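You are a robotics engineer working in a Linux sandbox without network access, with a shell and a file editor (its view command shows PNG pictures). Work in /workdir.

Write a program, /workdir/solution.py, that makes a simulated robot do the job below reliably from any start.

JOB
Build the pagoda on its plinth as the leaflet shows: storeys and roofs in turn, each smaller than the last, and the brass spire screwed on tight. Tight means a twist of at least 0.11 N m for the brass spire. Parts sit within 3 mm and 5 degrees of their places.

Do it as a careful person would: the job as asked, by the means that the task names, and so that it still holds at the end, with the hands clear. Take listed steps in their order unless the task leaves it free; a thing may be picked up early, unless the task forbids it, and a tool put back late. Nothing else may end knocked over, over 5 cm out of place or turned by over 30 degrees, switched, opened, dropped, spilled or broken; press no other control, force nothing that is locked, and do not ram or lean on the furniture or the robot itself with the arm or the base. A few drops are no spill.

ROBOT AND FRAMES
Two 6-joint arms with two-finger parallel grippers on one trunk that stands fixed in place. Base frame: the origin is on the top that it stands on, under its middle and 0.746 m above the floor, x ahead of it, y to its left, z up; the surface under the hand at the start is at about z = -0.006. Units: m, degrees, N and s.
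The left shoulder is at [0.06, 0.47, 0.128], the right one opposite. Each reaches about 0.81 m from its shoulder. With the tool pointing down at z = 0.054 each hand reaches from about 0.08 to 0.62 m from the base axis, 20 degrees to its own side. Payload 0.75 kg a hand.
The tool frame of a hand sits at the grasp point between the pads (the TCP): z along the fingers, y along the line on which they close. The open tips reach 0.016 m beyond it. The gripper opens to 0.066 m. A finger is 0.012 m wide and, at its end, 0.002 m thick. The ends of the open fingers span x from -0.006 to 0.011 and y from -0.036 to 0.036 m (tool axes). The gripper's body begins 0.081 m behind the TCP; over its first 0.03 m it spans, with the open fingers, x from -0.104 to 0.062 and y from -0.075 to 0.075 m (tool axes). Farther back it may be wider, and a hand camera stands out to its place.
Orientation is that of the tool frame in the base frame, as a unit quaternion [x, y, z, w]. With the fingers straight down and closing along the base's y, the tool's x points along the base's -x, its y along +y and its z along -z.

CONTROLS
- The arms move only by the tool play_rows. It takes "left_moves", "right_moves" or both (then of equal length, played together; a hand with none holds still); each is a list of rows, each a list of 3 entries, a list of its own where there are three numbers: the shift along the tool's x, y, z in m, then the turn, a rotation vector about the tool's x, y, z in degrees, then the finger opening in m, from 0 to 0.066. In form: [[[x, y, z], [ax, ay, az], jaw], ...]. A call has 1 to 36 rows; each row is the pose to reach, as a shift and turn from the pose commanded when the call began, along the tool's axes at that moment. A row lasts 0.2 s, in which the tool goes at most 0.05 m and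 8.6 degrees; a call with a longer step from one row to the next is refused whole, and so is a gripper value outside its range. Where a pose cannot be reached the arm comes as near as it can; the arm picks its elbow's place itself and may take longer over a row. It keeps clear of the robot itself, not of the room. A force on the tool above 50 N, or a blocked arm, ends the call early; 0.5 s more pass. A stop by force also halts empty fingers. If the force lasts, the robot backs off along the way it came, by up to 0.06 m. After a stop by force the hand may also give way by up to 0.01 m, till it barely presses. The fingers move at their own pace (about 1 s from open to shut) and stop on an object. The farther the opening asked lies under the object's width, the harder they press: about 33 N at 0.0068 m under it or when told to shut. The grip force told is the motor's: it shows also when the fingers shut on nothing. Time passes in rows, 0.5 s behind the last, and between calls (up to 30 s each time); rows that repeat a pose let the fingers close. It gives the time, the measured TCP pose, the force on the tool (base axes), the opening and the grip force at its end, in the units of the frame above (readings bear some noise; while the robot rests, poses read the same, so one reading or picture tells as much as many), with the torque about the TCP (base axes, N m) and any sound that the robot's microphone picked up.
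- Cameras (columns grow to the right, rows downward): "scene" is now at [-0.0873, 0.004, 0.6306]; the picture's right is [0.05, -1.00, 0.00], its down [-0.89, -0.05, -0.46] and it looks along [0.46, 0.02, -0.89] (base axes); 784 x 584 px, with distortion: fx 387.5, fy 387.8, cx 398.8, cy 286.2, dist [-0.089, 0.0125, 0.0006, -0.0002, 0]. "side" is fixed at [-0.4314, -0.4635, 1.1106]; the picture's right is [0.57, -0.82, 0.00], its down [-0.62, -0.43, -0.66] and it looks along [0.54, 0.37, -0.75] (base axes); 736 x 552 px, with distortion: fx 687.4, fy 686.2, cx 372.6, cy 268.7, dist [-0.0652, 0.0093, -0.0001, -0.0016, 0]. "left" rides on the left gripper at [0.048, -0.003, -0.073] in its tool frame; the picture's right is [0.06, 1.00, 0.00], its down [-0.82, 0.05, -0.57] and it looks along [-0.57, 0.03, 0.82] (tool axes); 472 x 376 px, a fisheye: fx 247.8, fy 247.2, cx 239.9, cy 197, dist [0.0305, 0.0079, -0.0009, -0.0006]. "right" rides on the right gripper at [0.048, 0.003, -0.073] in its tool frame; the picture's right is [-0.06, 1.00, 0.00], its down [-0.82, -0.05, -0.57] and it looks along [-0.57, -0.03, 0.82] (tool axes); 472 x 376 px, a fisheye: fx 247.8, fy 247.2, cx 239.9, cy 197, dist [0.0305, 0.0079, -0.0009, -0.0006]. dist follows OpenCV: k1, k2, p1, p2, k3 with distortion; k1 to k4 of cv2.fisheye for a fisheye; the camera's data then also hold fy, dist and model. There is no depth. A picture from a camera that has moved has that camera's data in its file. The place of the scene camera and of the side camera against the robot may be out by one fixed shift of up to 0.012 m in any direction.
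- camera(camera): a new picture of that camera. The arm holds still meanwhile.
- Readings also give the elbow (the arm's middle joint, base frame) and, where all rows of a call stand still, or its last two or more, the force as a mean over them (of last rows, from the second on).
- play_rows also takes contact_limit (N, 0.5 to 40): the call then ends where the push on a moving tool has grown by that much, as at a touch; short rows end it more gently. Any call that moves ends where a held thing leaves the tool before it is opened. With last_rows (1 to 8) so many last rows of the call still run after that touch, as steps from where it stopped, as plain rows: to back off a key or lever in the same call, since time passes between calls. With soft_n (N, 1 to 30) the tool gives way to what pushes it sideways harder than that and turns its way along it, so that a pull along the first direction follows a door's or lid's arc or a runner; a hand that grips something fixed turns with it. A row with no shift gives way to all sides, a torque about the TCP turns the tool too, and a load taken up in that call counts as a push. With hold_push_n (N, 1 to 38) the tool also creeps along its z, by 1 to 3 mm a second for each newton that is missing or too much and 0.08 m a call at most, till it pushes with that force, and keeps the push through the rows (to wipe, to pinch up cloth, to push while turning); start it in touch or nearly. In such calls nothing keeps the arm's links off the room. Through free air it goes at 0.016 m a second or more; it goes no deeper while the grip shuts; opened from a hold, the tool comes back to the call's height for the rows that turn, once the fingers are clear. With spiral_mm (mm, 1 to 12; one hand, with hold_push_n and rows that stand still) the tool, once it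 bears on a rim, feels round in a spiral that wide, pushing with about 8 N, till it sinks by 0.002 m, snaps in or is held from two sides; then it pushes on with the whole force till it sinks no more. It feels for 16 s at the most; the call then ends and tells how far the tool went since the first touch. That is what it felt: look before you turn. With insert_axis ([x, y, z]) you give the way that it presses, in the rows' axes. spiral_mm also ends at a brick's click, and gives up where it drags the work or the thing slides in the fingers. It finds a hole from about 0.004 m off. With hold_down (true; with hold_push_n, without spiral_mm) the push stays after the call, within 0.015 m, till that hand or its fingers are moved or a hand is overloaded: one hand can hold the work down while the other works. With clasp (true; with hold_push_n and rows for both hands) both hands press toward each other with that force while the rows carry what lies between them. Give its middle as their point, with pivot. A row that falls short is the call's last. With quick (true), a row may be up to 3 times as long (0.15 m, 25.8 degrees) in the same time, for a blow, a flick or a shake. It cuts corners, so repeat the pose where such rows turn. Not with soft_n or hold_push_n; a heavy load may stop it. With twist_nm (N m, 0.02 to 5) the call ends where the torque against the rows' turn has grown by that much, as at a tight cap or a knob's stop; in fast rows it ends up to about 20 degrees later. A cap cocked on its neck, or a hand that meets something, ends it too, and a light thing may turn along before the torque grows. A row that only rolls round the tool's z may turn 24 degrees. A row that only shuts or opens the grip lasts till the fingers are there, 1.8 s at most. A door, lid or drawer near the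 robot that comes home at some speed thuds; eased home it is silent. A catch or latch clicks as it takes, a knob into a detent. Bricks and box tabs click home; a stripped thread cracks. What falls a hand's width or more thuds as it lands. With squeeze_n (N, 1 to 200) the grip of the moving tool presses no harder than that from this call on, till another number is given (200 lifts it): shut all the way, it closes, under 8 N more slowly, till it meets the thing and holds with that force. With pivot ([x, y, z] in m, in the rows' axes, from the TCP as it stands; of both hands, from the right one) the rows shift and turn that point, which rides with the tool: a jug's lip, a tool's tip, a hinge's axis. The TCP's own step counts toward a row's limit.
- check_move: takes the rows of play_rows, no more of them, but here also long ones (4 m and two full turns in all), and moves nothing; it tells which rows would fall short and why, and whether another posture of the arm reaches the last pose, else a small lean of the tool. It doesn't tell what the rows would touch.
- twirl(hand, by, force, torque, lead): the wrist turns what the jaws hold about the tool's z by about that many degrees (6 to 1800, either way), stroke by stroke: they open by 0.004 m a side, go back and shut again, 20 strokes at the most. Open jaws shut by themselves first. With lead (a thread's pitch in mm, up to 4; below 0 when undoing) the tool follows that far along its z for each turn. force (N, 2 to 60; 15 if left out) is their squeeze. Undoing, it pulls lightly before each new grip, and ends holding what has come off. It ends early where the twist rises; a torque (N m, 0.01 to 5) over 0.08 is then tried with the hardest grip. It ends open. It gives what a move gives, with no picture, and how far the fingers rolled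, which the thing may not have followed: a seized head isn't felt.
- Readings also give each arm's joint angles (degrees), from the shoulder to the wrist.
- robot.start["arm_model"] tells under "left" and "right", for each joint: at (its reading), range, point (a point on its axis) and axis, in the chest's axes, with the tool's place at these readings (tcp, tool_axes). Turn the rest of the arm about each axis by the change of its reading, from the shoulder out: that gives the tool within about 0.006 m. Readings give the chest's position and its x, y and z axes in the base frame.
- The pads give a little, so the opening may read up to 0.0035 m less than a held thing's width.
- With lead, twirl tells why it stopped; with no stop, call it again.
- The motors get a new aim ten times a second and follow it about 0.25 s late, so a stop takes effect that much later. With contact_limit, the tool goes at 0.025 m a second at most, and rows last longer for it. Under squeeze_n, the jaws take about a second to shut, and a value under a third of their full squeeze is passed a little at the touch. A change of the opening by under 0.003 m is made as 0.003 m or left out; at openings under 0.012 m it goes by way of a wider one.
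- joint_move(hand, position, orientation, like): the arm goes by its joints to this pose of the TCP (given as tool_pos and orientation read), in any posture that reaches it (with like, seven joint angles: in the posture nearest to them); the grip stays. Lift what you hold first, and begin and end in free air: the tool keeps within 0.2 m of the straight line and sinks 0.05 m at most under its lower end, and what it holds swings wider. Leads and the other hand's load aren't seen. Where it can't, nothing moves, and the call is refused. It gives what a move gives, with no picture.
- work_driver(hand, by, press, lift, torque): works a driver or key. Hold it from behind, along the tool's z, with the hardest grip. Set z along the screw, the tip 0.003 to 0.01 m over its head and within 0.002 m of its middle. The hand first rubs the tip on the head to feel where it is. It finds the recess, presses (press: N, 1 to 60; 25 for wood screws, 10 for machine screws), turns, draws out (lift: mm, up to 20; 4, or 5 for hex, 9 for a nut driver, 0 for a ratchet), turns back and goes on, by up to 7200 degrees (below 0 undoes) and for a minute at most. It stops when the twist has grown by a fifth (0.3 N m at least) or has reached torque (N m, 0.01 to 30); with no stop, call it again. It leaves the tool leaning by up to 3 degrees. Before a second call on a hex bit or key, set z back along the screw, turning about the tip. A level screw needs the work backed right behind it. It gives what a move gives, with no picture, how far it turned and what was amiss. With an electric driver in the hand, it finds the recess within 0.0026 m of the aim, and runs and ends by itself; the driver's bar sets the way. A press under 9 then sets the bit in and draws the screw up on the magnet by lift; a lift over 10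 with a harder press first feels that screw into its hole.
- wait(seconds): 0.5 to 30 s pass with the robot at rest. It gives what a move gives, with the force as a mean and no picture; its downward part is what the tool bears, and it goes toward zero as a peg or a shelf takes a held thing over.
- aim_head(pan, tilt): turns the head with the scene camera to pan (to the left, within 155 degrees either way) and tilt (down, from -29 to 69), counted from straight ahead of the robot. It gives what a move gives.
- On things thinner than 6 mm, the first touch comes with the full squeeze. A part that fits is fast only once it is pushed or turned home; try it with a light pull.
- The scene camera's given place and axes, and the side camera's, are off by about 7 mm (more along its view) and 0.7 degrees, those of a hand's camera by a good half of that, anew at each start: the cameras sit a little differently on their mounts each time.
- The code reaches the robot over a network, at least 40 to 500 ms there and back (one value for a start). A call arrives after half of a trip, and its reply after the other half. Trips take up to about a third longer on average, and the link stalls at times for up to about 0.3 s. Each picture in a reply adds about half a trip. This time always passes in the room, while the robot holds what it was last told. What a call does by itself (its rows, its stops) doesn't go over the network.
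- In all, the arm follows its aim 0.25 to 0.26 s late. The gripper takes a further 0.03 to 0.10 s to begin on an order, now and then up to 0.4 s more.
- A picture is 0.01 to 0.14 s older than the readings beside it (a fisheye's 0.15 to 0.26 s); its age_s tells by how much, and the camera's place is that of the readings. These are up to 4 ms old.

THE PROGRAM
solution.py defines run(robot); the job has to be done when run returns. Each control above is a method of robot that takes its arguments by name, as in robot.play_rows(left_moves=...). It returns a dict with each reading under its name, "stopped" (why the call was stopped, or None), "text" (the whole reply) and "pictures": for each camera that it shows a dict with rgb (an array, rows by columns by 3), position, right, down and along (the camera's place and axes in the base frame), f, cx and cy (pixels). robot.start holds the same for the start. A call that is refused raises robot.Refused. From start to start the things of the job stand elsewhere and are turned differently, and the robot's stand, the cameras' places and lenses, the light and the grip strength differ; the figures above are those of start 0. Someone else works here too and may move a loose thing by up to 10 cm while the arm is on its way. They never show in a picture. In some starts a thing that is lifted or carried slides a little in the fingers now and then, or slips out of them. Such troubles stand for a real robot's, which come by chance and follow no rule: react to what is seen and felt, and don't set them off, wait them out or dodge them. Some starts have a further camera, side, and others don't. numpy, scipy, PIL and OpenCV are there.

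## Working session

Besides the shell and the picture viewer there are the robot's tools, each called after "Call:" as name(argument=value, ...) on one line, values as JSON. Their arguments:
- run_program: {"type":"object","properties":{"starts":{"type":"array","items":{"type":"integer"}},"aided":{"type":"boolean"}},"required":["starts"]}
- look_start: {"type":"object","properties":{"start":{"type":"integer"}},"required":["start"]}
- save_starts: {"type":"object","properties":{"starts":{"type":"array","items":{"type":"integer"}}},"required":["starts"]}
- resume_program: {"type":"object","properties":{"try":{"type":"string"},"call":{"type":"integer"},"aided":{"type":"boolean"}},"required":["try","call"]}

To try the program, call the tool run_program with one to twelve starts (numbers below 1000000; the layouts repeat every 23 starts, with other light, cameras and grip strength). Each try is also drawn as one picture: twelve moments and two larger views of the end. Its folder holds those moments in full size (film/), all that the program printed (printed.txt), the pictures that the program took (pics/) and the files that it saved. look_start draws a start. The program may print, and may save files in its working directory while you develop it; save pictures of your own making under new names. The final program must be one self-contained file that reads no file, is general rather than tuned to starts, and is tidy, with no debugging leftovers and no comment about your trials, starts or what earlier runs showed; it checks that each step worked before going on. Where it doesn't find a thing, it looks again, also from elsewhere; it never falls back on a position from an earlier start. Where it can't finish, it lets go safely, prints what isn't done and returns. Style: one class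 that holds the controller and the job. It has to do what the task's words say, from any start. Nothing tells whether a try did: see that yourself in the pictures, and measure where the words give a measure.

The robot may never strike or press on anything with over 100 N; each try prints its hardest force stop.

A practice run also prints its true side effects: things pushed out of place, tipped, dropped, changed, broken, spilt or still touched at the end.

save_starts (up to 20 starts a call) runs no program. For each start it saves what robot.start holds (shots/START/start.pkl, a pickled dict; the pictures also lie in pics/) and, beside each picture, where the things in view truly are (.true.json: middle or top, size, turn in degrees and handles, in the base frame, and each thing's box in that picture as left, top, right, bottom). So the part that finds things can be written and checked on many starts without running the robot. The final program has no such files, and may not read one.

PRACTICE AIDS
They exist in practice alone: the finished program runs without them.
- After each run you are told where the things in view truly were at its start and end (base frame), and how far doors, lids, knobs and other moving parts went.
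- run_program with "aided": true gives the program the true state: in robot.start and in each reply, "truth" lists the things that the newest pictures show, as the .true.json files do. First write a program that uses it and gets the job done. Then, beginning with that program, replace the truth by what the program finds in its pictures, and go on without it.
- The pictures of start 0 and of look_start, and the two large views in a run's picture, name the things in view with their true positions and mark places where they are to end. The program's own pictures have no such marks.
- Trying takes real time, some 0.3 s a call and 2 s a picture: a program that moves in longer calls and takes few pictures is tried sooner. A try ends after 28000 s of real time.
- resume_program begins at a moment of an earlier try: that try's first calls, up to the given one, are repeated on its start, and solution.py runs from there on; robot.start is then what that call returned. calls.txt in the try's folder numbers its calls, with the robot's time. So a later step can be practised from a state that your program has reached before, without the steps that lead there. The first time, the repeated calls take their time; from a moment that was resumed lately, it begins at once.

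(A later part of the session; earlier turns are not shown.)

```bash
cd /workdir && cat src/k0.py src/k1.py
```

```text
SHOULDERS = {'left': np.array([0.06, 0.47, 0.1278]), 'right': np.array([0.06, -0.47, 0.1278])}
OTHER = {'left': 'right', 'right': 'left'}
UPPER, CRANK, FORE, HAND = np.hypot(0.3, 0.06), np.arctan2(0.06, 0.3), 0.3, 0.1998
LOWEST, HIGHEST = np.radians([[-168, -98, 24, -165, 18, -168], [168, 65, 170, 165, 122, 168]])
STIFFNESS = np.array([43, 265, 227, 78, 37, 10.4])

def forward(hand, q):
    """Tool poses of joint angles (any number of them)."""
    q = np.asarray(q)
    T = pose(SHOULDERS[hand])
    for j, (a, b), link in zip(range(6), [(0, 1), (2, 0), (2, 0), (0, 1), (2, 0), (0, 1)],
                               [(0, 0, 0), (0.06, 0, 0.3), (0, 0, FORE), (0, 0, 0), (0, 0, 0), (0, 0, HAND)]):
        joint = np.tile(np.eye(4), q.shape[:-1] + (1, 1))
        joint[..., a, a] = joint[..., b, b] = np.cos(q[..., j])
        joint[..., b, a], joint[..., a, b] = np.sin(q[..., j]), -np.sin(q[..., j])
        T = T @ joint @ pose(link)
    return T

def solve(hand, T):
    """Joint angles of tool poses (any number of them); not a number where the arm is too short."""
    wrist = T[..., :3, 3] - HAND * T[..., :3, 2] - SHOULDERS[hand]
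    waist, out = np.arctan2(wrist[..., 1], wrist[..., 0]), np.hypot(wrist[..., 0], wrist[..., 1])
    cosine = ((wrist ** 2).sum(-1) - UPPER ** 2 - FORE ** 2) / (2 * UPPER * FORE)
    bend = np.arccos(np.where(np.abs(cosine) <= 1, cosine, np.nan))
    lean = np.arctan2(out, wrist[..., 2]) - np.arctan2(FORE * np.sin(bend), UPPER + FORE * np.cos(bend))
    c, s, ca, sa = np.cos(waist), np.sin(waist), np.cos(lean + bend), np.sin(lean + bend)
    M = np.stack([c * ca, s * ca, -sa, -s, c, 0 * c, c * sa, s * sa, ca], -1).reshape(*c.shape, 3, 3) @ T[..., :3, :3]
    return np.stack([waist, lean - CRANK, bend + CRANK, np.arctan2(M[..., 1, 2], M[..., 0, 2]),
                     np.arccos(np.clip(M[..., 2, 2], -1, 1)), np.arctan2(M[..., 2, 1], -M[..., 2, 0])], -1)

def slack(hand, T):
    """Degrees left to the nearest joint limit at each pose; negative out of reach."""
    q = solve(hand, np.asarray(T))
    return np.nan_to_num(np.degrees(np.minimum(q - LOWEST, HIGHEST - q).min(-1)), nan=-90)

def downward(place, yaw=0, pitch=0):
    return pose(place) @ turn('z', yaw) @ turn('y', 180 - pitch)

def lifted(T, height):
    return pose((0, 0, height)) @ T

def upright(T):
    """The same place and heading, standing level."""
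    return pose(T[:3, 3]) @ turn('z', np.degrees(np.arctan2(T[1, 0] - T[0, 1], T[0, 0] + T[1, 1])))

def quartered(T, like):
    """The quarter turn of a square part's pose that is nearest to like."""
    return max((T @ turn('z', a) for a in (0, 90, 180, 270)), key=lambda Q: np.sum(Q[:3, :3] * like[:3, :3]))

def apart(a, b):
    """Distance (m) and angle (degrees) between two poses."""
    step = untwist(inv(a) @ b)
    return np.linalg.norm(step[:3]), np.degrees(np.linalg.norm(step[3:]))

def line(hand, start, end, stride=0.04, swing=7.5):
    """Joint angles from just after start to end, no more than stride (m) and swing (degrees) apart at the tool."""
    tools = forward(hand, np.linspace(start, end, 9))
    steps = np.array([apart(a, b) for a, b in zip(tools, tools[1:])]).max(0) * 8
    return np.linspace(start, end, int(max(steps / (stride, swing))) + 2)[1:]

def droop(hand, q):
    """How far the soft joints typically hang beyond their command."""
    reach = np.linalg.norm((forward(hand, q)[..., :2, 3] - SHOULDERS[hand][:2]), axis=-1)
    return np.radians(np.multiply.outer(reach, [0, 2.1, 0, 0, 0, 0]) + [0, 0, 0.45, 0, 0, 0])

def bearing(hand, q, push):
    """How far the command has to lie beyond the joints for the tool to bear straight down with this force."""
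    rise = np.stack([(forward(hand, q + 1e-5 * e) - forward(hand, q))[..., 2, 3] for e in np.eye(6)], -1) / 1e-5
    return -push * rise / STIFFNESS

def read_pose(reply, hand):
    return pose(reply[hand + '_tool_pos'], Rotation.from_quat(reply[hand + '_orientation']).as_matrix())

def facing(direction):
    """Axes whose z runs along direction."""
    return np.linalg.svd(np.array([direction]))[2][::-1].T

HAND_BALLS = np.array([(0, 0, -105, 40), (0, 48, -92, 30), (0, -48, -92, 30), (-48, 0, -103, 30), (-80, 0, -100, 27),
                       (44, 0, -88, 22), (0, 0, -150, 40), (0, 0, -200, 42)]) / 1000
FINGER_BALLS = np.array([(4, 2, 11, 6), (4, 6, -3, 11), (2, 10, -24, 17), (0, 15, -55, 26)]) / 1000
UPPER_ARM = slice(22, 26)

def arm_balls(hand, tools, gap=OPEN):
    """Centres and radii of balls that cover the arm at these tool poses; the fingers come first."""
    q = solve(hand, tools)
    lean, fingers = q[..., 1] + CRANK, FINGER_BALLS + (0, gap / 2, 0, 0)
    elbow = SHOULDERS[hand] + UPPER * np.stack([np.cos(q[..., 0]) * np.sin(lean), np.sin(q[..., 0]) * np.sin(lean), np.cos(lean)], -1)
    local = np.vstack([fingers, fingers * (1, -1, 1, 1), HAND_BALLS])
    centres = local[:, :3] @ np.swapaxes(tools[..., :3, :3], -1, -2) + tools[..., None, :3, 3]
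    fore = centres[..., -1:, :] + np.linspace(0.17, 1, 6)[:, None] * (elbow[..., None, :] - centres[..., -1:, :])
    upper = SHOULDERS[hand] + np.linspace(0.2, 0.8, 4)[:, None] * (elbow[..., None, :] - SHOULDERS[hand])
    return np.concatenate([centres, fore, upper], -2), np.r_[local[:, 3], [0.042] * 6, [0.055] * 4]

def box(T, *half):
    return SimpleNamespace(pose=T, half=np.array(half, float))

FIXED = [box(pose((0.005, y, 0)), 0.167, 0.103, 0.012) for y in (-0.47, 0.47)]
FIXED += [box(pose((0.06, y, 0.07)) @ turn('z', a), 0.066, 0.028, 0.08) for y in (-0.47, 0.47) for a in (0, 45, 90, 135)]
FIXED += [box(pose((-0.075, y, 0.04)), 0.065, 0.05, 0.04) for y in (-0.47, 0.47)]
FIXED += [box(pose((0, 0, 0.035)) @ turn('z', a), 0.052, 0.022, 0.04) for a in (0, 45, 90, 135)]
FIXED += [box(pose((-0.09, 0, 0.26)) @ turn('y', -27), 0.035, 0.035, 0.22)]
HEAD = box(pose((-0.13, 0, 0.62)), 0.1, 0.1, 0.16)

def clearance(boxes, centres, radii):
    """Distance of each ball from each box (last axis)."""
    back = inv(np.array([b.pose for b in boxes]))
    local = (centres @ back[:, :3, :3].reshape(-1, 3).T).reshape(*centres.shape[:-1], len(boxes), 3) + back[:, :3, 3]
    beyond = np.abs(local) - [b.half for b in boxes]
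    return np.linalg.norm(np.maximum(beyond, 0), axis=-1) + np.minimum(beyond.max(-1), 0) - radii[:, None]

def cover(view, boxes=(), centres=(), radii=()):
    """The pixels that these boxes and balls cover."""
    mask, back = np.zeros(view.hidden.shape, np.uint8), inv(view.pose)
    corners = np.stack(np.meshgrid(*[(-1, 1)] * 3), -1).reshape(-1, 3)
    for b in boxes:
        X = carry(back @ b.pose, corners * b.half)
        if X[:, 2].min() > 0.02:
            cv2.fillConvexPoly(mask, cv2.convexHull(project(view, X).astype(np.int32)), 1)
    for centre, radius in zip(centres, radii):
        X = carry(back, centre)
        if X[2] > max(radius, 0.4 * np.linalg.norm(X)):
            scale = view.focal[0] / (np.linalg.norm(X) if view.fisheye else X[2])
            cv2.circle(mask, project(view, X).astype(int).tolist(), int(radius * scale), 1, -1)
    return mask > 0

PLATE = lathe(4, [(102, 0, SLATE), (102, 8, SLATE), (0, 8, SLATE)])
PLATES = [(PLATE, pose((x, y, -0.012))) for x in (0.068, -0.056) for y in (-0.47, 0.47)]

def part_boxes(k, T):
    part = PARTS[k]
    if part.stuff == BRASS:
        return [box(T @ pose((0, 0, 0.027)), 0.01, 0.01, 0.028)]
    slab = {STONE: 0.018, RED: 0.03, SLATE: 0.008}[part.stuff]
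    core = {STONE: 0.048, RED: part.half, SLATE: 0.6 * part.half}[part.stuff]
    return [box(T @ pose((0, 0, z / 2)), half, half, z / 2) for half, z in ((part.half, slab), (core, part.rise), (0.008, part.rise + 0.01))]

def part_balls(k):
    """Centres of the small balls that stand for a carried part, in its own axes."""
    if k == SPIRE:
        return np.outer(np.linspace(0.008, 0.05, 5), (0, 0, 1))
    return lattice(PARTS[k].half - 0.003, (PARTS[k].half - 0.003) / 2, (0.008,))
```

```bash
cd /workdir && cat src/v0.py src/v1.py
```

```text
from types import SimpleNamespace
import cv2
import numpy as np
from scipy.sparse.csgraph import dijkstra
from scipy.spatial import ConvexHull
from scipy.spatial.transform import Rotation

TABLE, RED, WALL, SLATE, STONE, WOOD, BRASS, GOLD, FINGER, RAIL, FRAME, PANE, DOOR = range(13)
inv = np.linalg.inv

def pose(place=(0, 0, 0), axes=None):
    T = np.eye(4)
    T[:3, 3] = place
    if axes is not None:
        T[:3, :3] = axes
    return T

def twist(x):
    return pose(x[:3], cv2.Rodrigues(np.asarray(x[3:], float))[0])

def untwist(T):
    return np.r_[T[:3, 3], Rotation.from_matrix(T[:3, :3]).as_rotvec()]

def turn(axis, degrees):
    return twist(np.r_[0, 0, 0, np.radians(degrees) * np.eye(3)['xyz'.index(axis)]])

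def carry(T, points):
    return np.asarray(points) @ T[:3, :3].T + T[:3, 3]

def unit(v):
    return v / (np.linalg.norm(v, axis=-1, keepdims=True) + 1e-12)

def lathe(sides, profile):
    r, z = np.array([(0, 0)] + [p[:2] for p in profile], float).T / 1000
    z[0] = z[1]
    stuff = [p[2] for p in profile]
    angle = 2 * np.pi * np.arange(sides) / sides
    out = np.c_[np.cos(angle), np.sin(angle), np.zeros(sides)]
    corner = (out + np.roll(out, -1, 0)) / (1 + np.cos(angle[1]))
    up = np.array([0, 0, 1.0])
    rings = [a * corner + b * up for a, b in zip(r, z)]
    normals = [unit(dz * out - dr * up) for dr, dz in zip(np.diff(r), np.diff(z))]
    edges, planes, stuffs = [], [], []
    for i, n in enumerate(normals):
        if i:
            edges.append(np.stack([np.roll(rings[i], 1, 0), rings[i], normals[i - 1], n], 1))
        if z[i + 1] > z[i]:
            edges.append(np.stack([rings[i], rings[i + 1], n, np.roll(n, -1, 0)], 1))
            planes.append(np.vstack([np.c_[n, (n * rings[i]).sum(1)], np.r_[up, z[i + 1]], np.r_[-up, -z[i]]]))
            stuffs.append([stuff[i]] * sides + [stuff[i + 1], stuff[i - 1]])
    return SimpleNamespace(edges=np.vstack(edges), planes=np.array(planes), stuffs=np.array(stuffs), round=sides > 4, panels=[])

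def paint(shape, wall, panels):
    """Put mirrored panels (from, to, bottom, top, material) on all four walls of a shape."""
    shape.panels, edges = panels, [shape.edges]
    for near, far, low, high, _ in panels:
        corners = np.array([(wall, far, low), (wall, far, high), (wall, near, high), (wall, near, low), (wall, far, low)])
        sides = np.array([(a, b, (1, 0, 0), (1, 0, 0)) for a, b in zip(corners, corners[1:] if near else corners[1:3])])
        edges += [carry(turn('z', a), sides * (1, mirror, 1)) for a in (0, 90, 180, 270) for mirror in (-1, 1)]
    shape.edges = np.vstack(edges)
    return shape

def cast(bodies, directions):
    depth = np.full(len(directions), np.inf)
    stuff = np.full(len(directions), TABLE)
    owner = np.full(len(directions), -1)
    face = np.full(len(directions), -1)
    for k, (shape, T) in enumerate(bodies):
        normals = shape.planes[..., :3] @ T[:3, :3].T
        slope = (directions @ normals.reshape(-1, 3).T).reshape(len(directions), *normals.shape[:2])
        t = (shape.planes[..., 3] + normals @ T[:3, 3]) / np.where(np.abs(slope) < 1e-9, 1e-9, slope)
        entry = np.where(slope <= -1e-9, t, -np.inf)
        near = entry.max(2)
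        near[(near >= np.where(slope > -1e-9, t, np.inf).min(2)) | (near <= 0)] = np.inf
        rows = np.flatnonzero(near.min(1) < depth)
        solid = near[rows].argmin(1)
        side = entry[rows, solid].argmax(1)
        depth[rows], stuff[rows], owner[rows] = near[rows, solid], shape.stuffs[solid, side], k
        face[rows] = solid * 100 + side
        if shape.panels:
            rows = rows[stuff[rows] == WALL]
            hit = carry(inv(T), directions[rows] * depth[rows, None])
            out, up = np.abs(hit[:, :2]).min(1), hit[:, 2]
            for near, far, low, high, material in shape.panels:
                stuff[rows[(near <= out) & (out < far) & (low < up) & (up < high)]] = material
    return depth, stuff, owner, face

def project(view, X):
    k = view.dist
    if view.fisheye:
        r = np.hypot(X[..., 0], X[..., 1]) + 1e-12
        t = np.minimum(np.arctan2(r, X[..., 2]), 1.6)
        s = t * np.polyval([k[3], k[2], k[1], k[0], 1], t * t) / r
        x, y = X[..., 0] * s, X[..., 1] * s
    else:
        z = np.maximum(X[..., 2], 1e-3)
        a, b = X[..., 0] / z, X[..., 1] / z
        r2 = np.minimum(a * a + b * b, 3)
        s = np.polyval([k[4], k[1], k[0], 1], r2)
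        x = a * s + 2 * k[2] * a * b + k[3] * (r2 + 2 * a * a)
        y = b * s + k[2] * (r2 + 2 * b * b) + 2 * k[3] * a * b
    return np.stack([x, y], -1) * view.focal + view.centre

def rays(view, pixels):
    flat = ((np.asarray(pixels, float) - view.centre) / view.focal).reshape(-1, 1, 2)
    undistort = cv2.fisheye.undistortPoints if view.fisheye else cv2.undistortPoints
    flat = undistort(flat, np.eye(3), view.dist).reshape(-1, 2)
    return unit(np.c_[flat, np.ones(len(flat))])

def make_view(picture):
    axes = np.array([picture[k] for k in ('right', 'down', 'along')], float).T
    rgb = np.asarray(picture['rgb'], np.float32)
    return SimpleNamespace(
        rgb=rgb, smooth=cv2.GaussianBlur(rgb, (0, 0), 0.7), size=np.array(rgb.shape[1::-1]),
        pose=pose(picture['position'], Rotation.from_matrix(axes).as_matrix()),
        focal=np.array([picture['f'], picture.get('fy', picture['f'])]), centre=np.array([picture['cx'], picture['cy']]),
        dist=np.array(picture['dist'], float), fisheye=picture['model'] == 'fisheye', 
        hidden=np.zeros(rgb.shape[:2], bool), known=np.zeros(rgb.shape[:2], bool))

def sample(image, pixels):
    flat = pixels.reshape(len(pixels), -1, 2).astype(np.float32)
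    return cv2.remap(image, flat, None, cv2.INTER_LINEAR, borderMode=cv2.BORDER_REPLICATE).reshape(pixels.shape[:-1] + image.shape[2:])

def inside(view, pixels, margin=3):
    ok = ((pixels > margin) & (pixels < view.size - 1 - margin)).all(-1)
    return ok & (np.linalg.norm(pixels - view.centre, axis=-1) < 268) if view.fisheye else ok

TONES = {TABLE: (150, 118, 78), RED: (160, 45, 32), WALL: (100, 38, 25), SLATE: (48, 50, 55), STONE: (115, 110, 110),
         WOOD: (180, 145, 110), BRASS: (120, 82, 14), GOLD: (125, 88, 35), FINGER: (30, 30, 30), RAIL: (52, 26, 24),
         FRAME: (140, 120, 110), PANE: (45, 62, 42), DOOR: (48, 30, 18)}

def tint(rgb):
    logs = np.log(np.asarray(rgb, np.float32) + 8)
    return np.stack([0.6 * logs.mean(-1), 1.5 * (logs[..., 0] - logs[..., 1]), 1.2 * (logs[..., 1] - logs[..., 2])], -1)

TINTS = tint([TONES[k] for k in sorted(TONES)])

def outline(view, group, T, others=(), spacing=3):
    """Sample points on the edges of a group of parts that a camera sees, with the change of colour to expect."""
    bodies = [(shape, T @ place) for shape, place in group]
    found = []
    for k, (shape, place) in enumerate(group):
        a, b, n1, n2 = shape.edges.transpose(1, 0, 2)
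        sight = inv(bodies[k][1])[:3, 3] - a
        front1, front2 = (n1 * sight).sum(1) > 0, (n2 * sight).sum(1) > 0
        a, b = carry(place, a), carry(place, b)
        length = np.linalg.norm(project(view, carry(T, a)) - project(view, carry(T, b)), axis=1)
        count = np.clip(np.round(length / spacing), 1, 24).astype(int) * ((front1 != front2) if shape.round else (front1 | front2))
        edge = np.repeat(np.arange(len(a)), count)
        share = (np.arange(len(edge)) - np.repeat(np.cumsum(count) - count, count) + 0.5) / count[edge]
        found.append(np.c_[a[edge] + share[:, None] * (b - a)[edge], unit(b - a)[edge], count[edge], edge, share])
    found = np.vstack(found)
    X = carry(T, found[:, :3])
    pixels = project(view, X)
    keep = inside(view, pixels) & (X[:, 2] > 0.01)
    keep[keep] &= ~view.hidden[tuple(np.round(pixels[keep]).astype(int).T[::-1])]
    if keep.any():
        keep[keep] &= cast(bodies + list(others), unit(X[keep]))[0] > np.linalg.norm(X[keep], axis=1) - 0.0006
    if keep.sum() < 8:
        return None
    found, pixels = found[keep], pixels[keep]
    across = unit(project(view, carry(T, found[:, :3] + 1e-4 * found[:, 3:6])) - pixels)[:, ::-1] * (1, -1)
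    _, stuff, owner, face = cast(bodies + list(others), rays(view, np.vstack([pixels + 0.9 * across, pixels - 0.9 * across])))
    stuff, owner, face = stuff.reshape(2, -1), owner.reshape(2, -1), face.reshape(2, -1)
    change = TINTS[stuff[0]] - TINTS[stuff[1]]
    contrast = np.linalg.norm(change, axis=1)
    crease = (stuff == STONE).all(0) & (face[0] != face[1])
    keep = ((contrast > 0.25) & ~np.isin(stuff, (RED, WALL)).all(0) & ~np.isin(stuff, (WOOD, TABLE)).all(0)) | crease
    if keep.sum() < 8:
        return None
    weight = np.where(crease, 0.15, 1) / (0.3 + 0.05 * found[:, 6])
    return SimpleNamespace(points=found[keep, :3], pixels=pixels[keep], across=across[keep], change=unit(change)[keep],
                           crease=crease[keep], weight=weight[keep], stuff=stuff[:, keep], edge=found[keep, 7].astype(int), share=found[keep, 8])

def edge_candidates(view, rim, reach):
    """The four likeliest edges along each sample's normal: offsets in pixels and strengths from 0 to 1."""
    s = np.arange(-reach - 1.5, reach + 1.6, 0.5)
    line = rim.pixels[:, None] + s[:, None] * rim.across[:, None]
    along = 1.3 * rim.across[:, None, ::-1] * (1, -1)
    rgb = (sample(view.smooth, line - along) + sample(view.smooth, line) + sample(view.smooth, line + along)) / 3
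    step = tint(rgb[:, 4:]) - tint(rgb[:, :-4])
    match = np.where(rim.crease[:, None], 2.5 * np.abs(step[..., 0]), (step * rim.change[:, None]).sum(2))[:, 1:-1]
    slope = np.linalg.norm(rgb[:, 3:-1] - rgb[:, 1:-3], axis=2)
    before, here, after = slope[:, :-2], slope[:, 1:-1], slope[:, 2:]
    match = np.maximum(match, 0) ** 2
    strength = np.where((here > before) & (here >= after), match / (match + 0.012), 0)
    offset = s[3:-3] + np.clip(0.25 * (before - after) / np.minimum(before - 2 * here + after, -1e-6), -0.25, 0.25)
    best = np.argsort(-strength, axis=1)[:, :4]
    return np.take_along_axis(offset, best, 1), np.take_along_axis(strength, best, 1)

def missed(guess, doubt):
    return SimpleNamespace(pose=guess, doubt=doubt, score=0.0, support=0.0, rim=None)

def fit(view, group, guess, doubt, others=(), start=None, reaches=(6, 3, 2)):
    """Pose of a group in the camera's frame by its edges; doubt is the covariance of the guess in the group's axes."""
    T = guess if start is None else start
    firmness = inv(doubt)
    for reach in reaches:
        rim = outline(view, group, T, others)
        if rim is None:
            return missed(guess, doubt)
        offset, strength = edge_candidates(view, rim, reach)
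        X = carry(T, rim.points)
        slope = np.stack([((project(view, X + 1e-5 * axis) - rim.pixels) * rim.across).sum(1) for axis in T[:3, :3].T], 1) / 1e-5
        J = np.c_[slope, np.cross(rim.points, slope)]
        x, strayed = np.zeros(6), untwist(inv(guess) @ T)
        for blur in np.geomspace(reach / 2, max(0.6, reach / 5), 6):
            miss = offset - (J @ x)[:, None]
            odds = strength * np.exp(-0.5 * (miss / blur) ** 2)
            belief = odds / (odds.sum(1, keepdims=True) + 0.1) * rim.weight[:, None] / max(1, blur ** 2)
            H = J.T @ (J * belief.sum(1)[:, None]) + firmness
            x += np.linalg.solve(H, J.T @ (belief * miss).sum(1) - firmness @ (strayed + x))
        T = T @ twist(x)
    agreed = (strength * np.exp(-0.5 * ((offset - (J @ x)[:, None]) / 0.8) ** 2)).max(1) * rim.weight
    return SimpleNamespace(pose=T, doubt=inv(H), score=agreed.sum() / rim.weight.sum(), support=agreed.sum(), rim=rim)
```

```bash
cd /workdir && cat src/v2.py src/v3.py; cat src/e1.py src/e2.py src/e3.py; ls runs; cat lib.py
```

```text
def peg(z, stuff):
    return [(8, z, stuff), (8, z + 8, WOOD), (6.2, z + 10, WOOD), (0, z + 10, WOOD)]

def make_parts():
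    """The parts in building order; sizes in the profiles are mm, as (half width, height, material beneath)."""
    profile = [(65, 3.4, STONE), (65, 18.4, STONE), (47.5, 18.4, STONE), (47.5, 31, STONE)] + peg(31, STONE)
    parts = [SimpleNamespace(name='plinth', stuff=STONE, shape=lathe(4, profile), half=0.065, rise=0.031)]
    for k, deck in enumerate((27.7, 23.75, 19.85, 13.7)):
        wall, eave = 29 - 4 * k, 60 - 7.5 * k
        profile = [(wall, 0, RED), (wall, 25.4, WALL), (wall, 27.5, GOLD), (wall, 30, WALL)] + peg(30, RED)
        half = wall / 1000
        shape = paint(lathe(4, profile), half, [(0.385 * half, 0.785 * half, 0.0048, 0.0231, FRAME), (0, 0.28 * half, 0.001, 0.023, DOOR),
                                                (0.45 * half, 0.715 * half, 0.0111, 0.0197, PANE)])
        parts.append(SimpleNamespace(name=f'storey {k + 1}', stuff=RED, shape=shape, half=half, rise=0.030, width=2 * half, tips=0.013))
        profile = [(eave, 0, SLATE), (eave, 3, RAIL), (eave, 4.4, SLATE), (deck, 15.6, SLATE), (deck, 23.9, RAIL),
                   (deck, 26.3, GOLD), (deck, 28, SLATE)]
        profile += peg(28, SLATE) if k < 3 else [(2.4, 28, SLATE), (2.4, 37, BRASS), (0, 37, BRASS)]
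        parts.append(SimpleNamespace(name=f'roof {k + 1}', stuff=SLATE, shape=lathe(4, profile), half=eave / 1000,
                                     rise=0.028, width=deck / 500, tips=0.0185))
    profile = [(11.5, 0), (11.5, 12.8), (8.4, 16.5), (4.3, 20.1), (2.2, 20.1)]
    for r, z in zip(np.linspace(6.8, 4.8, 5), np.linspace(21.9, 41.9, 5)):
        profile += [(2.2, z - 1), (r, z - 1), (r, z + 1), (2.2, z + 1)]
    profile += [(2.2, 46.6), (3.95, 49.3), (0.9, 55), (0, 55)]
    parts.append(SimpleNamespace(name='spire', stuff=BRASS, shape=lathe(20, [(*p, BRASS) for p in profile]), half=0.0115,
                                 rise=0.055, width=0.023, tips=0.003))
    return parts

PARTS = make_parts()
SPIRE = len(PARTS) - 1
OPEN = 0.066
FINGER_EDGES = np.array([[(9.66, 0.03, 16.91), (-0.58, -0.06, 16.83)], [(-0.94, 0.12, 15.31), (-23.74, 6.43, -51.52)],
                         [(8.32, 1.73, 18.49), (17.69, 21.26, -27.41)], [(10.89, 6.17, -42.69), (18.80, 7.31, -51.12)],
                         [(4.35, 7.69, -54.72), (19.60, 8.00, -54.60)]]) / 1000
FINGER_HULL = np.array([(10.5, -0.3, 17.5), (-1.5, -0.5, 17.5), (-25, 6, -52), (-26, 30, -60), (40, 30, -60), (25, 22, -35),
                        (19, 21, -27), (10, 3, 18)]) / 1000

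def finger_mask(view, mount, gap):
    mask = np.zeros(view.rgb.shape[:2], np.uint8)
    for side in (-1, 1):
        corners = project(view, carry(inv(mount), (FINGER_HULL + (0, gap / 2, 0)) * (1, side, 1)))
        cv2.fillConvexPoly(mask, cv2.convexHull(np.round(corners).astype(np.int32)), 1)
    return cv2.dilate(mask, np.ones((3, 3))) > 0

def finger_solids(gap):
    """Both fingers as a shape that hides what lies behind it."""
    hulls = [ConvexHull((FINGER_HULL + (0, gap / 2, 0)) * (1, side, 1)).equations * (1, 1, 1, -1) for side in (-1, 1)]
    return SimpleNamespace(edges=np.zeros((0, 4, 3)), planes=np.array(hulls), stuffs=np.full((2, len(hulls[0])), FINGER), round=False, panels=[])

def find_mount(views, nominal):
    """Where a hand's camera truly sits on the tool, from the edges of the open fingers in its pictures."""
    points, runs, signs = [], [], []
    for side in (-1, 1):
        for (a, b), sign, count in zip(FINGER_EDGES, (1, 1, -1, 1, -1), (3, 14, 14, 6, 6)):
            share = np.linspace(0.06, 0.92, count) if count > 6 else np.linspace(0.2, 0.8, count)
            points += list((a + share[:, None] * (b - a) + (0, OPEN / 2, 0)) * (1, side, 1))
            runs += [(b - a) * (1, side, 1) * 0.01] * count
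            signs += [-sign * side] * count
    points, view = np.array(points), views[0]
    seen = lambda mount, X=points: project(view, carry(inv(mount), X))
    across = unit(seen(nominal, points + runs) - seen(nominal))[:, ::-1] * (1, -1) * np.array(signs)[:, None]
    greys = [np.log(v.smooth.mean(2) + 20) for v in views]

    def contrast(pixels, step):
        rise = [sample(g, pixels + step * across) - sample(g, pixels - step * across) for g in greys]
        return np.mean(np.clip(rise, -0.1, 0.5), 0) * inside(view, pixels)

    span = np.arange(-0.012, 0.0121, 0.0008)
    shifts = np.stack(np.meshgrid(span, span, span), -1).reshape(-1, 3)
    scores = contrast(project(view, carry(inv(nominal), points - shifts[:, None])), 2.5).sum(1)
    mount = pose(shifts[scores.argmax()]) @ nominal
    firmness = np.diag([0.004] * 3 + [np.radians(0.3)] * 3) ** 2
    for reach in (5, 3, 2.5, 2.5):
        pixels, s = seen(mount), np.arange(-reach, reach + 0.01, 0.25)[:, None]
        line = pixels + s[..., None] * across
        rise = sum(sample(v.smooth.mean(2), line + 0.5 * across) - sample(v.smooth.mean(2), line - 0.5 * across) for v in views)
        peak = np.maximum(rise, 0) ** 2 * (np.abs(s - s[rise.argmax(0), 0]) < 2)
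        offset = (peak * s).sum(0) / (peak.sum(0) + 1e-9)
        J = np.stack([((seen(mount @ twist(1e-6 * e)) - pixels) * across).sum(1) for e in np.eye(6)], 1) / 1e-6
        x, strayed = np.zeros(6), untwist(inv(nominal) @ mount)
        for _ in range(5):
            weight = (rise.max(0) > 5 * len(views)) * inside(view, pixels) / (0.16 + (offset - J @ x) ** 2)
            x = np.linalg.solve(J.T @ (J * weight[:, None]) + inv(firmness), J.T @ (weight * offset) - inv(firmness) @ strayed)
        mount = mount @ twist(x)
    return mount

def spread(across, up, tilt, yaw):
    """Covariance of a pose from its deviations in m and degrees."""
    return np.diag(np.r_[across, across, up, np.radians([tilt, tilt, yaw])] ** 2)

def lattice(span, step, heights=(0,)):
    line = np.arange(-span, span + 1e-9, step)
    return np.stack(np.meshgrid(line, line, heights), -1).reshape(-1, 3)

def search(view, group, guesses, shifts, doubt, others=(), keep=2):
    """The best fit after trying each guess (base frame) at each shift."""
    back = inv(view.pose)
    step = np.diff(np.unique(shifts[:, 0])).min(initial=1) * view.focal[0] / np.linalg.norm((back @ guesses[0])[:3, 3])
    blur = float(np.clip(0.5 * step, 1, 3))
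    slopes = np.stack(np.gradient(cv2.GaussianBlur(tint(view.smooth), (0, 0), blur), axis=(1, 0)), -1) * 2.5 * blur
    slopes[view.hidden] = 0
    slopes = np.pad(slopes, ((1, 1), (1, 1), (0, 0), (0, 0)))
    ranked = []
    for guess in guesses:
        rim = outline(view, group, back @ guess, others, spacing=5)
        if rim is not None:
            pixels = project(view, carry(back @ guess, rim.points) + (shifts @ back[:3, :3].T)[:, None])
            u, v = np.clip(np.round(pixels) + 1, 0, view.size + 1).astype(int).transpose(2, 0, 1)
            wanted = (rim.change[:, :, None] * rim.across[:, None] * ~rim.crease[:, None, None]).astype(np.float32)
            match = np.maximum(np.einsum('snck,nck->sn', slopes[v, u], wanted), 0) ** 2
            scores = (match / (match + 0.05)) @ rim.weight / rim.weight.sum()
            ranked.append((scores.max(), back @ pose(shifts[scores.argmax()]) @ guess))
    ranked.sort(key=lambda entry: -entry[0])
    reaches = (7, 4, 3, 2) if blur > 1.5 else (4, 2, 2)
    fits = [fit(view, group, T, doubt, others, reaches=reaches) for _, T in ranked[:keep]]
    return max(fits, key=lambda f: f.score, default=missed(back @ guesses[0], doubt))

CELL = 0.0025
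LYING = pose((0, 0, 0.0088)) @ turn('y', 102) @ pose((0, 0, -0.012))

def ramp(image, low, high):
    return np.clip((image - low) / (high - low), 0, 1)

def disc(radius):
    return cv2.getStructuringElement(cv2.MORPH_ELLIPSE, (2 * int(radius / CELL) + 1,) * 2)

def top_view(view, centre, span):
    """The picture laid on a level square round centre: each cell's place, and its colour against the table's."""
    line = np.arange(-span, span, CELL)
    places = np.stack(np.broadcast_arrays(centre[0] + line[:, None], centre[1] + line, centre[2]), -1)
    X = carry(inv(view.pose), places)
    pixels = project(view, X)
    seen = inside(view, pixels) & (X[..., 2] > 0.02) & (sample((view.hidden | view.known).astype(np.float32), pixels) < 0.5)
    tints = tint(sample(view.smooth, pixels))
    warm = seen & (tints[..., 1:].sum(-1) > 0.3)
    table = np.median(tints[warm], 0) if warm.any() else TINTS[TABLE]
    light, red, yellow = (tints - table).transpose(2, 0, 1)
    return SimpleNamespace(places=places, seen=seen, light=light, red=red, yellow=yellow, dark=ramp(-light, 0.08, 0.25),
                           grey=ramp(-(red + yellow) / table[1:].sum(), 0.3, 0.6))

def spots(view, stuff, centre, span, count):
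    """Poses on the table where the colours suggest a part of this material, likeliest first."""
    height = {RED: 0.022, SLATE: 0.008, STONE: 0.02, BRASS: 0.009}[stuff]
    top = top_view(view, centre + (0, 0, height), span)
    body, size = {RED: (ramp(top.red, 0.25, 0.6), 0.012), SLATE: (top.grey * top.dark, 0.027),
                  STONE: (top.grey * (1 - 0.7 * top.dark), 0.04),
                  BRASS: (ramp(top.yellow, 0.1, 0.5) * ramp(-top.red, -0.6, -0.35), 0.01)}[stuff]
    body = cv2.morphologyEx((body * top.seen).astype(np.float32), cv2.MORPH_CLOSE, disc(min(0.7 * size, 0.02)))
    likely = cv2.GaussianBlur(body, (0, 0), size / CELL) - 0.6 * cv2.GaussianBlur(body, (0, 0), 2.5 * size / CELL)
    peaks = np.argwhere((likely == cv2.dilate(likely, disc(0.025))) & (likely > 0.06))
    found = []
    for i, j in peaks[np.argsort(-likely[tuple(peaks.T)])][:count]:
        place, yaw = top.places[i, j] - (0, 0, height), 0
        if stuff == BRASS:
            away = top.places[..., :2] - place[:2]
            far = np.linalg.norm(away, axis=-1)
            tail = (away * (body * (far > 0.016) * (far < 0.045))[..., None]).sum((0, 1))
            yaw = np.degrees(np.arctan2(tail[1], tail[0]))
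        found.append(pose(place) @ turn('z', yaw))
    return found

def find_parts(view, wanted, centre, span):
    """Fits (in the camera's frame) of those wanted parts that stand on the table round centre."""
    found, near = {}, view.fisheye
    shifts = lattice(0.018, 0.003, (-0.012, 0, 0.012)) if near else lattice(0.012, 0.003)
    for stuff in {PARTS[k].stuff for k in wanted}:
        kin = [k for k, part in enumerate(PARTS) if part.stuff == stuff]
        for spot in spots(view, stuff, np.array(centre), span, 3 if near or stuff == BRASS else len(kin) + 4):
            if stuff == BRASS and not near:
                if not any(np.linalg.norm((view.pose @ f.pose - spot)[:2, 3]) < 0.04 for f in found.values()):
                    found.setdefault(SPIRE, missed(inv(view.pose) @ spot @ LYING, None))
                continue
            if stuff == BRASS:
                guesses, doubt = [spot @ turn('z', a) @ LYING for a in range(-30, 31, 10)] + [spot], spread(0.006, 0.006, 4, 4)
            else:
                guesses, doubt = [spot @ turn('z', a) for a in range(0, 90, 10)], spread(0.01, 0.01, 4 if near else 1, 6)
            fits = {k: search(view, [(PARTS[k].shape, np.eye(4))], guesses, shifts, doubt) for k in kin}
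            k = max(fits, key=lambda k: fits[k].score)
            if k in wanted and fits[k].score > (found[k].score if k in found else 0.45) and fits[k].support > 30:
                found[k] = fits[k]
    return found

def find_leaflet(view, table):
    """The leaning leaflet as a box, by the line where its paper meets the table."""
    top = top_view(view, (0.55, 0, table), 0.55)
    paper = np.where(top.seen, top.grey * (1 - 0.5 * top.dark), 0.4).astype(np.float32)
    x, y = np.meshgrid(*[np.arange(-0.3, 0.301, CELL)] * 2, indexing='ij')
    best = (0.35, None)
    for yaw in range(-36, 37, 2):
        back, side = carry(turn('z', -yaw), np.stack([x, y, 0 * x], -1)).transpose(2, 0, 1)[:2]
        strip = (np.abs(back) < 0.02) & (np.abs(side) < 0.205)
        ends = (back > 0) & (back < 0.04) & (np.abs(side) > 0.23) & (np.abs(side) < 0.28)
        kernel = np.sign(back) * strip / (strip.sum() / 2) - 0.6 * ends / ends.sum()
        score = cv2.filter2D(paper, -1, kernel.astype(np.float32))[:, 70:-70]
        if score.max() > best[0]:
            best = (score.max(), pose(top.places[:, 70:-70][np.unravel_index(score.argmax(), score.shape)]) @ turn('z', yaw))
    return None if best[1] is None else box(best[1] @ turn('y', 18) @ pose((0.03, 0, 0.135)), 0.03, 0.215, 0.145)

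def run(robot):
    st=robot.start;h='right';log=[]
    P=truepose({t['name']:t for t in st['truth']}[NAMES[0]])
    aim=[downward(st[h+'_tool_pos'])]
    robot.joint_move(hand=h,position=list(aim[0][:3,3]),orientation=list(Rotation.from_matrix(aim[0][:3,:3]).as_quat()))
    def go(poses,jaw=OPEN):
        rows=[[list(x[:3]),list(np.degrees(x[3:])),jaw] for x in (untwist(inv(aim[0])@T) for T in chain(aim[0],poses))]
        r=robot.play_rows(**{h+'_moves':rows});aim[0]=poses[-1];return r
    G=downward(P[:3,3]+(0,-.015,.085),76,15)
    go([pose((0,0,.1))@G,G]);q0=solve(h,G);print(np.degrees(q0))
    for j in range(6):
        for d in list(np.arange(2.4,-2.5,-.6))+list(np.arange(-1.8,2.5,.6)):
            q=q0+np.eye(6)[j]*np.radians(d);r=go([forward(h,q)]*2)
            c=robot.camera(camera=h)
            log.append((j,d,q,r,c['pictures'][h]))
    pickle.dump(log,open('log.pkl','wb'))
def rows(b,h,path,**k):
    back=inv(forward(h,b.aim[h]));st=[untwist(back@T) for T in forward(h,path)]
    r=b.note(b.robot.play_rows(**{h+'_moves':[[s[:3].tolist(),np.degrees(s[3:]).tolist(),float(b.jaw[h])] for s in st]},**k))
    b.aim[h]=path[-1] if not r['stopped'] else b.read[h].copy()
    return r
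R6=np.radians([0,0,0,0,0,1])
def rep(b,h,tag='',look=True):
    r=b.reply
    if look: b.look(h)
    say(tag,'q6 %.1f'%np.degrees(b.read[h][5]),rel(9) if look else '',r[h+'_moment'],r[h+'_wrist_force'],r[h+'_tool_pos'],r[h+'_finger_gap'])
def yaws():
    return [round((DEV.truth[NAMES[k]]['yaw']-DEV.truth[NAMES[0]]['yaw']+45)%90-45) for k in (2,4,6,8)],(DEV.truth[NAMES[9]]['yaw']-DEV.truth[NAMES[8]]['yaw'])%360
def exp(b):
    h='right';P=bearing(h,b.read[h],5)
    b.play(h,[b.aim[h]+2*P],rest=3)
    rows(b,h,b.aim[h]+np.outer(np.linspace(3,100,33),R6));rows(b,h,[b.aim[h]]*5);rep(b,h,'turned');print(yaws())
    for i in range(22):
        rows(b,h,[b.aim[h]-4*R6]*5);b.look(h);say('%.1f %.1f'%(np.degrees(b.aim[h][5]),np.degrees(b.read[h][5])),b.reply[h+'_moment'][2],yaws(),DEV.truth[NAMES[0]]['yaw'])
MAIN=exp
RESUME="/workdir/runs/020_start0/state518.pkl"
def rows(b,h,path,**k):
    back=inv(forward(h,b.aim[h]));st=[untwist(back@T) for T in forward(h,path)]
    r=b.note(b.robot.play_rows(**{h+'_moves':[[s[:3].tolist(),np.degrees(s[3:]).tolist(),float(b.jaw[h])] for s in st]},**k))
    b.aim[h]=path[-1] if not r['stopped'] else b.read[h].copy()
    return r
R6=np.radians([0,0,0,0,0,1])
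def rep(b,h,tag='',look=True):
    r=b.reply
    if look: b.look(h)
    say(tag,'q6 %.1f'%np.degrees(b.read[h][5]),rel(9) if look else '',r[h+'_moment'],r[h+'_wrist_force'],r[h+'_tool_pos'],r[h+'_finger_gap'])

def exp(b):
    h='right';P=bearing(h,b.read[h],5)
    for i in range(4): b.play(h,[b.aim[h]+P],rest=3);rep(b,h,'pressed',False)
    rows(b,h,b.aim[h]+np.outer(np.linspace(3,75,25),R6));rep(b,h,'turned')
    for i in range(22):
        rows(b,h,[b.aim[h]+1.5*R6]*5);rep(b,h,'%.1f'%np.degrees(b.aim[h][5]),i%2)
MAIN=exp
RESUME="/workdir/runs/020_start0/state518.pkl"
003_start0
004_start0
005_start0
006_start0
007_start0
008_start0
009_start0
010_start0
011_start0
012_start0
013_start0
014_start0
015_start0
016_start0
017_start0
018_start0
019_start0
020_start0
021_start0
022_start0
023_start0
import os
os.environ['OPENBLAS_NUM_THREADS']='1'
for _f in ['v0','v1','v2','v3','k0','k1','CLASS','x0']:
    exec(compile(''.join(open(f).read() for f in sorted(__import__('glob').glob('/workdir/src/'+('c?' if _f=='CLASS' else _f)+'.py'))),_f,'exec'))
import glob,json,sys,time
from PIL import Image
def truth(s):
    th={}
    for f in glob.glob(f'/workdir/shots/{s}/pics/*.true.json'):
        for t in json.load(open(f))['things']: th[t['name']]=t
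    return th
def startof(s): return pickle.load(open(f'/workdir/shots/{s}/start.pkl','rb'))
def loadpic(path):
    d=json.load(open(path.replace('.png','.json')));d['rgb']=np.array(Image.open(path).convert('RGB'));return d
def draw(v,os,scale=2,gam=.7):
    im=cv2.resize((255*(v.rgb/255.)**gam).astype(np.uint8),None,fx=scale,fy=scale,interpolation=cv2.INTER_CUBIC)
    for i,o in enumerate(os):
        for u,w in o: cv2.circle(im,(int(round((u+.5)*scale-.5)),int(round((w+.5)*scale-.5))),int(scale>2.5),[(0,255,0),(0,255,255),(255,0,255)][i%3],-1)
    return im
def looks(run):
    L=[e for e in pickle.load(open(f'/workdir/runs/{run}/log.pkl','rb')) if e[1]=='look']
    F=[f for f in sorted(glob.glob(f'/workdir/runs/{run}/pics/*.png'),key=lambda f:int(os.path.basename(f).split('_')[0])) if not os.path.basename(f).startswith('000')][-len(L):]
    out={}
    for e,f in zip(L,F):
        assert e[2] in f,(e[:3],f)
        out[e[0]]=SimpleNamespace(cam=e[2],state=e[3],truth=e[4],file=f)
    return out
def revive(l):
    import copy
    b=Builder.__new__(Builder);vars(b).update(copy.deepcopy(l.state))
    b.robot=SimpleNamespace(camera=lambda camera:{'pictures':{camera:loadpic(l.file)}})
    return b,b.look(l.cam)
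```

View /workdir/start0/pics/000_scene.png

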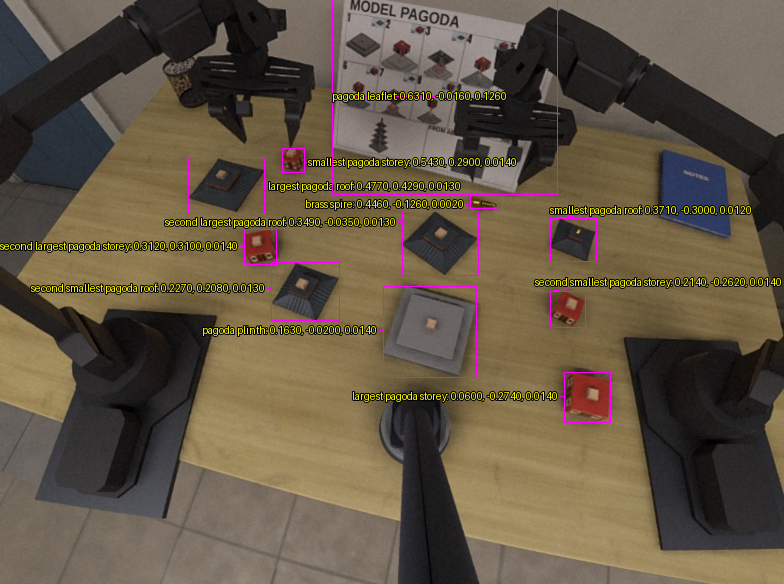

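```bash
cd /workdir && ls runs/020_start0 runs/023_start0 runs/023_start0/film; cat runs/023_start0/printed.txt | tail -60; cat runs/022_start0/printed.txt | tail -50
```

```text
runs/020_start0:
calls.txt
film
film.png
log.pkl
pics
printed.txt
solution.py
state424.pkl
state438.pkl
state451.pkl
state465.pkl
state478.pkl
state491.pkl
state505.pkl
state518.pkl
state523.pkl
v418r.jpg
v428r.jpg
v442r.jpg
v455r.jpg
v469r.jpg
v482r.jpg
v495r.jpg
v509r.jpg
v520r.jpg
v523r.jpg

runs/023_start0:
calls.txt
film
film.png
log.pkl
pics
printed.txt
solution.py
v522r.jpg
v524r.jpg
v526r.jpg
v528r.jpg
v530r.jpg
v532r.jpg
v534r.jpg
v536r.jpg
v538r.jpg
v540r.jpg
v542r.jpg
v544r.jpg
v546r.jpg
v548r.jpg
v550r.jpg
v552r.jpg
v554r.jpg
v556r.jpg
v558r.jpg
v560r.jpg
v562r.jpg
v564r.jpg
v566r.jpg

runs/023_start0/film:
00_1026s.png
01_1026s.png
02_1026s.png
03_1026s.png
04_1026s.png
05_1026s.png
06_1078s.png
07_1078s.png
08_1078s.png
09_1078s.png
10_1078s.png
11_1078s.png
522 turned q6 -52.1 true [-1.  0.  0.] yaw -142.0 tilt 0 roof 133.0 0 plinth 166.0 [-0.08, 0.03, 0.33] [0.1, -0.8, 9.0] [0.1709, -0.0293, 0.2751] 0.0221
([-7, -14, -23, -33], 85.0)
524 -55.3 -55.1 0.12 ([-6, -14, -21, -30], 85.0) 166.0
526 -59.3 -59.0 0.04 ([-6, -13, -19, -27], 85.0) 166.0
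528 -63.3 -62.7 -0.03 ([-6, -12, -18, -23], 85.0) 166.0
530 -67.3 -67.0 -0.07 ([-6, -12, -17, -18], 85.0) 166.0
532 -71.3 -71.0 -0.06 ([-5, -11, -17, -15], 86.0) 166.0
534 -75.3 -75.0 -0.04 ([-5, -11, -15, -10], 85.0) 166.0
536 -79.3 -78.9 -0.03 ([-5, -11, -13, -7], 86.0) 166.0
538 -83.3 -82.9 -0.09 ([-5, -10, -12, -5], 87.0) 166.0
540 -87.3 -86.8 -0.09 ([-5, -10, -11, -4], 90.0) 166.0
542 -91.3 -90.9 -0.07 ([-5, -9, -10, -3], 93.0) 166.0
544 -95.3 -94.8 -0.12 ([-5, -9, -9, -2], 96.0) 166.0
546 -99.3 -98.7 -0.1 ([-5, -8, -8, -1], 99.0) 166.0
548 -103.3 -102.6 -0.08 ([-4, -8, -7, -1], 103.0) 166.0
550 -107.3 -107.0 -0.06 ([-4, -8, -7, 0], 107.0) 166.0
552 -111.3 -110.8 -0.04 ([-4, -8, -6, 0], 110.0) 166.0
554 -115.3 -114.7 -0.05 ([-4, -8, -6, 0], 114.0) 166.0
556 -119.3 -118.5 -0.05 ([-4, -7, -6, 0], 118.0) 166.0
558 -123.3 -122.9 -0.1 ([-4, -7, -6, 1], 122.0) 166.0
560 -127.3 -126.7 -0.06 ([-4, -7, -5, 1], 125.0) 166.0
562 -131.3 -130.6 -0.05 ([-4, -7, -5, 1], 129.0) 166.0
564 -135.3 -135.1 -0.06 ([-4, -7, -5, 1], 134.0) 166.0
566 -139.3 -138.7 -0.04 ([-4, -7, -5, 1], 137.0) 166.0
566 end 1077.9
519 pressed q6 -151.1  [-0.05, 0.0, 0.06] [1.2, 4.2, 12.1] [0.171, -0.0284, 0.2754] 0.0221
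520 pressed q6 -151.1  [0.13, -0.12, 0.02] [0.0, -3.3, 9.3] [0.1708, -0.0288, 0.2754] 0.0221
521 pressed q6 -151.0  [-0.02, -0.01, 0.04] [0.2, 1.4, 15.9] [0.1708, -0.0285, 0.2753] 0.0221
522 pressed q6 -151.1  [0.1, -0.06, -0.03] [-0.6, -0.8, 18.7] [0.1708, -0.0286, 0.2752] 0.0221
524 turned q6 -76.6 true [0. 0. 0.] yaw -118.0 tilt 0 roof 142.0 0 plinth 166.0 [-0.04, -0.03, 0.13] [-0.1, -3.2, 18.4] [0.1713, -0.0291, 0.2749] 0.0221
525 -74.8 q6 -75.1  [-0.03, 0.02, 0.11] [0.5, -3.2, 19.4] [0.1713, -0.0291, 0.2749] 0.0221
527 -73.3 q6 -73.8 true [-1.  0.  0.] yaw -121.0 tilt 0 roof 141.0 0 plinth 166.0 [-0.13, 0.02, 0.06] [1.3, 0.5, 20.9] [0.1713, -0.0291, 0.2749] 0.0221
528 -71.8 q6 -71.9  [-0.1, 0.02, 0.06] [1.0, 1.9, 21.9] [0.1713, -0.029, 0.2749] 0.0221
530 -70.3 q6 -70.7 true [-1.  0.  0.] yaw -124.0 tilt 0 roof 141.0 0 plinth 166.0 [0.02, 0.0, 0.11] [-0.5, -3.1, 18.3] [0.1713, -0.0291, 0.2749] 0.0221
531 -68.8 q6 -68.9  [-0.01, 0.02, 0.1] [-0.1, -3.4, 19.0] [0.1713, -0.0292, 0.2749] 0.0221
533 -67.3 q6 -67.7 true [-1.  0.  0.] yaw -127.0 tilt 0 roof 140.0 0 plinth 166.0 [-0.1, 0.05, 0.1] [0.1, -0.5, 20.3] [0.1713, -0.0291, 0.2749] 0.0221
534 -65.8 q6 -66.1  [0.03, 0.03, 0.11] [-0.9, -3.8, 18.2] [0.1713, -0.0292, 0.2749] 0.0221
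536 -64.3 q6 -64.4 true [0. 0. 0.] yaw -130.0 tilt 0 roof 140.0 0 plinth 166.0 [-0.12, 0.06, 0.1] [1.1, -0.6, 21.2] [0.1713, -0.0291, 0.2749] 0.0221
537 -62.8 q6 -63.2  [-0.13, 0.05, 0.13] [0.9, 0.3, 21.3] [0.1713, -0.0291, 0.2749] 0.0221
539 -61.3 q6 -61.8 true [0. 1. 0.] yaw -133.0 tilt 0 roof 139.0 0 plinth 166.0 [-0.12, 0.07, 0.1] [0.8, 0.1, 21.7] [0.1713, -0.0291, 0.2748] 0.0221
540 -59.8 q6 -59.9  [-0.1, 0.05, 0.15] [0.3, 1.4, 21.6] [0.1713, -0.029, 0.2748] 0.0221
542 -58.3 q6 -58.8 true [0. 0. 0.] yaw -136.0 tilt 0 roof 139.0 0 plinth 166.0 [-0.13, 0.06, 0.13] [0.0, -1.4, 21.3] [0.1712, -0.029, 0.2748] 0.0221
543 -56.8 q6 -57.1  [-0.1, 0.07, 0.19] [0.5, 0.3, 22.5] [0.1712, -0.029, 0.2748] 0.0221
545 -55.3 q6 -55.5 true [0. 0. 0.] yaw -139.0 tilt 0 roof 136.0 0 plinth 166.0 [-0.14, 0.03, 0.23] [1.3, 0.8, 22.2] [0.1712, -0.029, 0.2748] 0.0221
546 -53.8 q6 -54.4  [-0.13, 0.03, 0.21] [0.7, 1.0, 22.1] [0.1711, -0.029, 0.2748] 0.0221
548 -52.3 q6 -53.0 true [-1.  0.  0.] yaw -141.0 tilt 0 roof 134.0 0 plinth 166.0 [0.01, 0.03, 0.28] [0.5, -2.1, 19.2] [0.1711, -0.029, 0.2748] 0.0221
549 -50.8 q6 -51.5  [0.04, 0.03, 0.35] [-0.5, -3.6, 18.8] [0.171, -0.0291, 0.2748] 0.0221
551 -49.3 q6 -50.2 true [-1.  0.  0.] yaw -144.0 tilt 0 roof 131.0 0 plinth 166.0 [-0.07, 0.0, 0.36] [1.5, -0.6, 20.7] [0.1709, -0.0291, 0.2748] 0.0221
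552 -47.8 q6 -48.5  [-0.13, 0.03, 0.41] [0.2, -0.9, 20.9] [0.1709, -0.029, 0.2748] 0.0221
554 -46.3 q6 -47.1 true [-1.  0.  0.] yaw -147.0 tilt 0 roof 128.0 0 plinth 166.0 [-0.12, -0.01, 0.46] [0.8, 0.0, 20.0] [0.1708, -0.0289, 0.2748] 0.0221
555 -44.8 q6 -45.7  [-0.06, -0.01, 0.48] [0.3, -1.1, 19.6] [0.1705, -0.0289, 0.2748] 0.0221
557 -43.3 q6 -44.3 true [0. 0. 1.] yaw -149.0 tilt 1 roof 126.0 1 plinth 166.0 [0.16, -0.04, 0.54] [-0.2, -5.3, 16.9] [0.1705, -0.0289, 0.2747] 0.0221
557 end 1076.8
```

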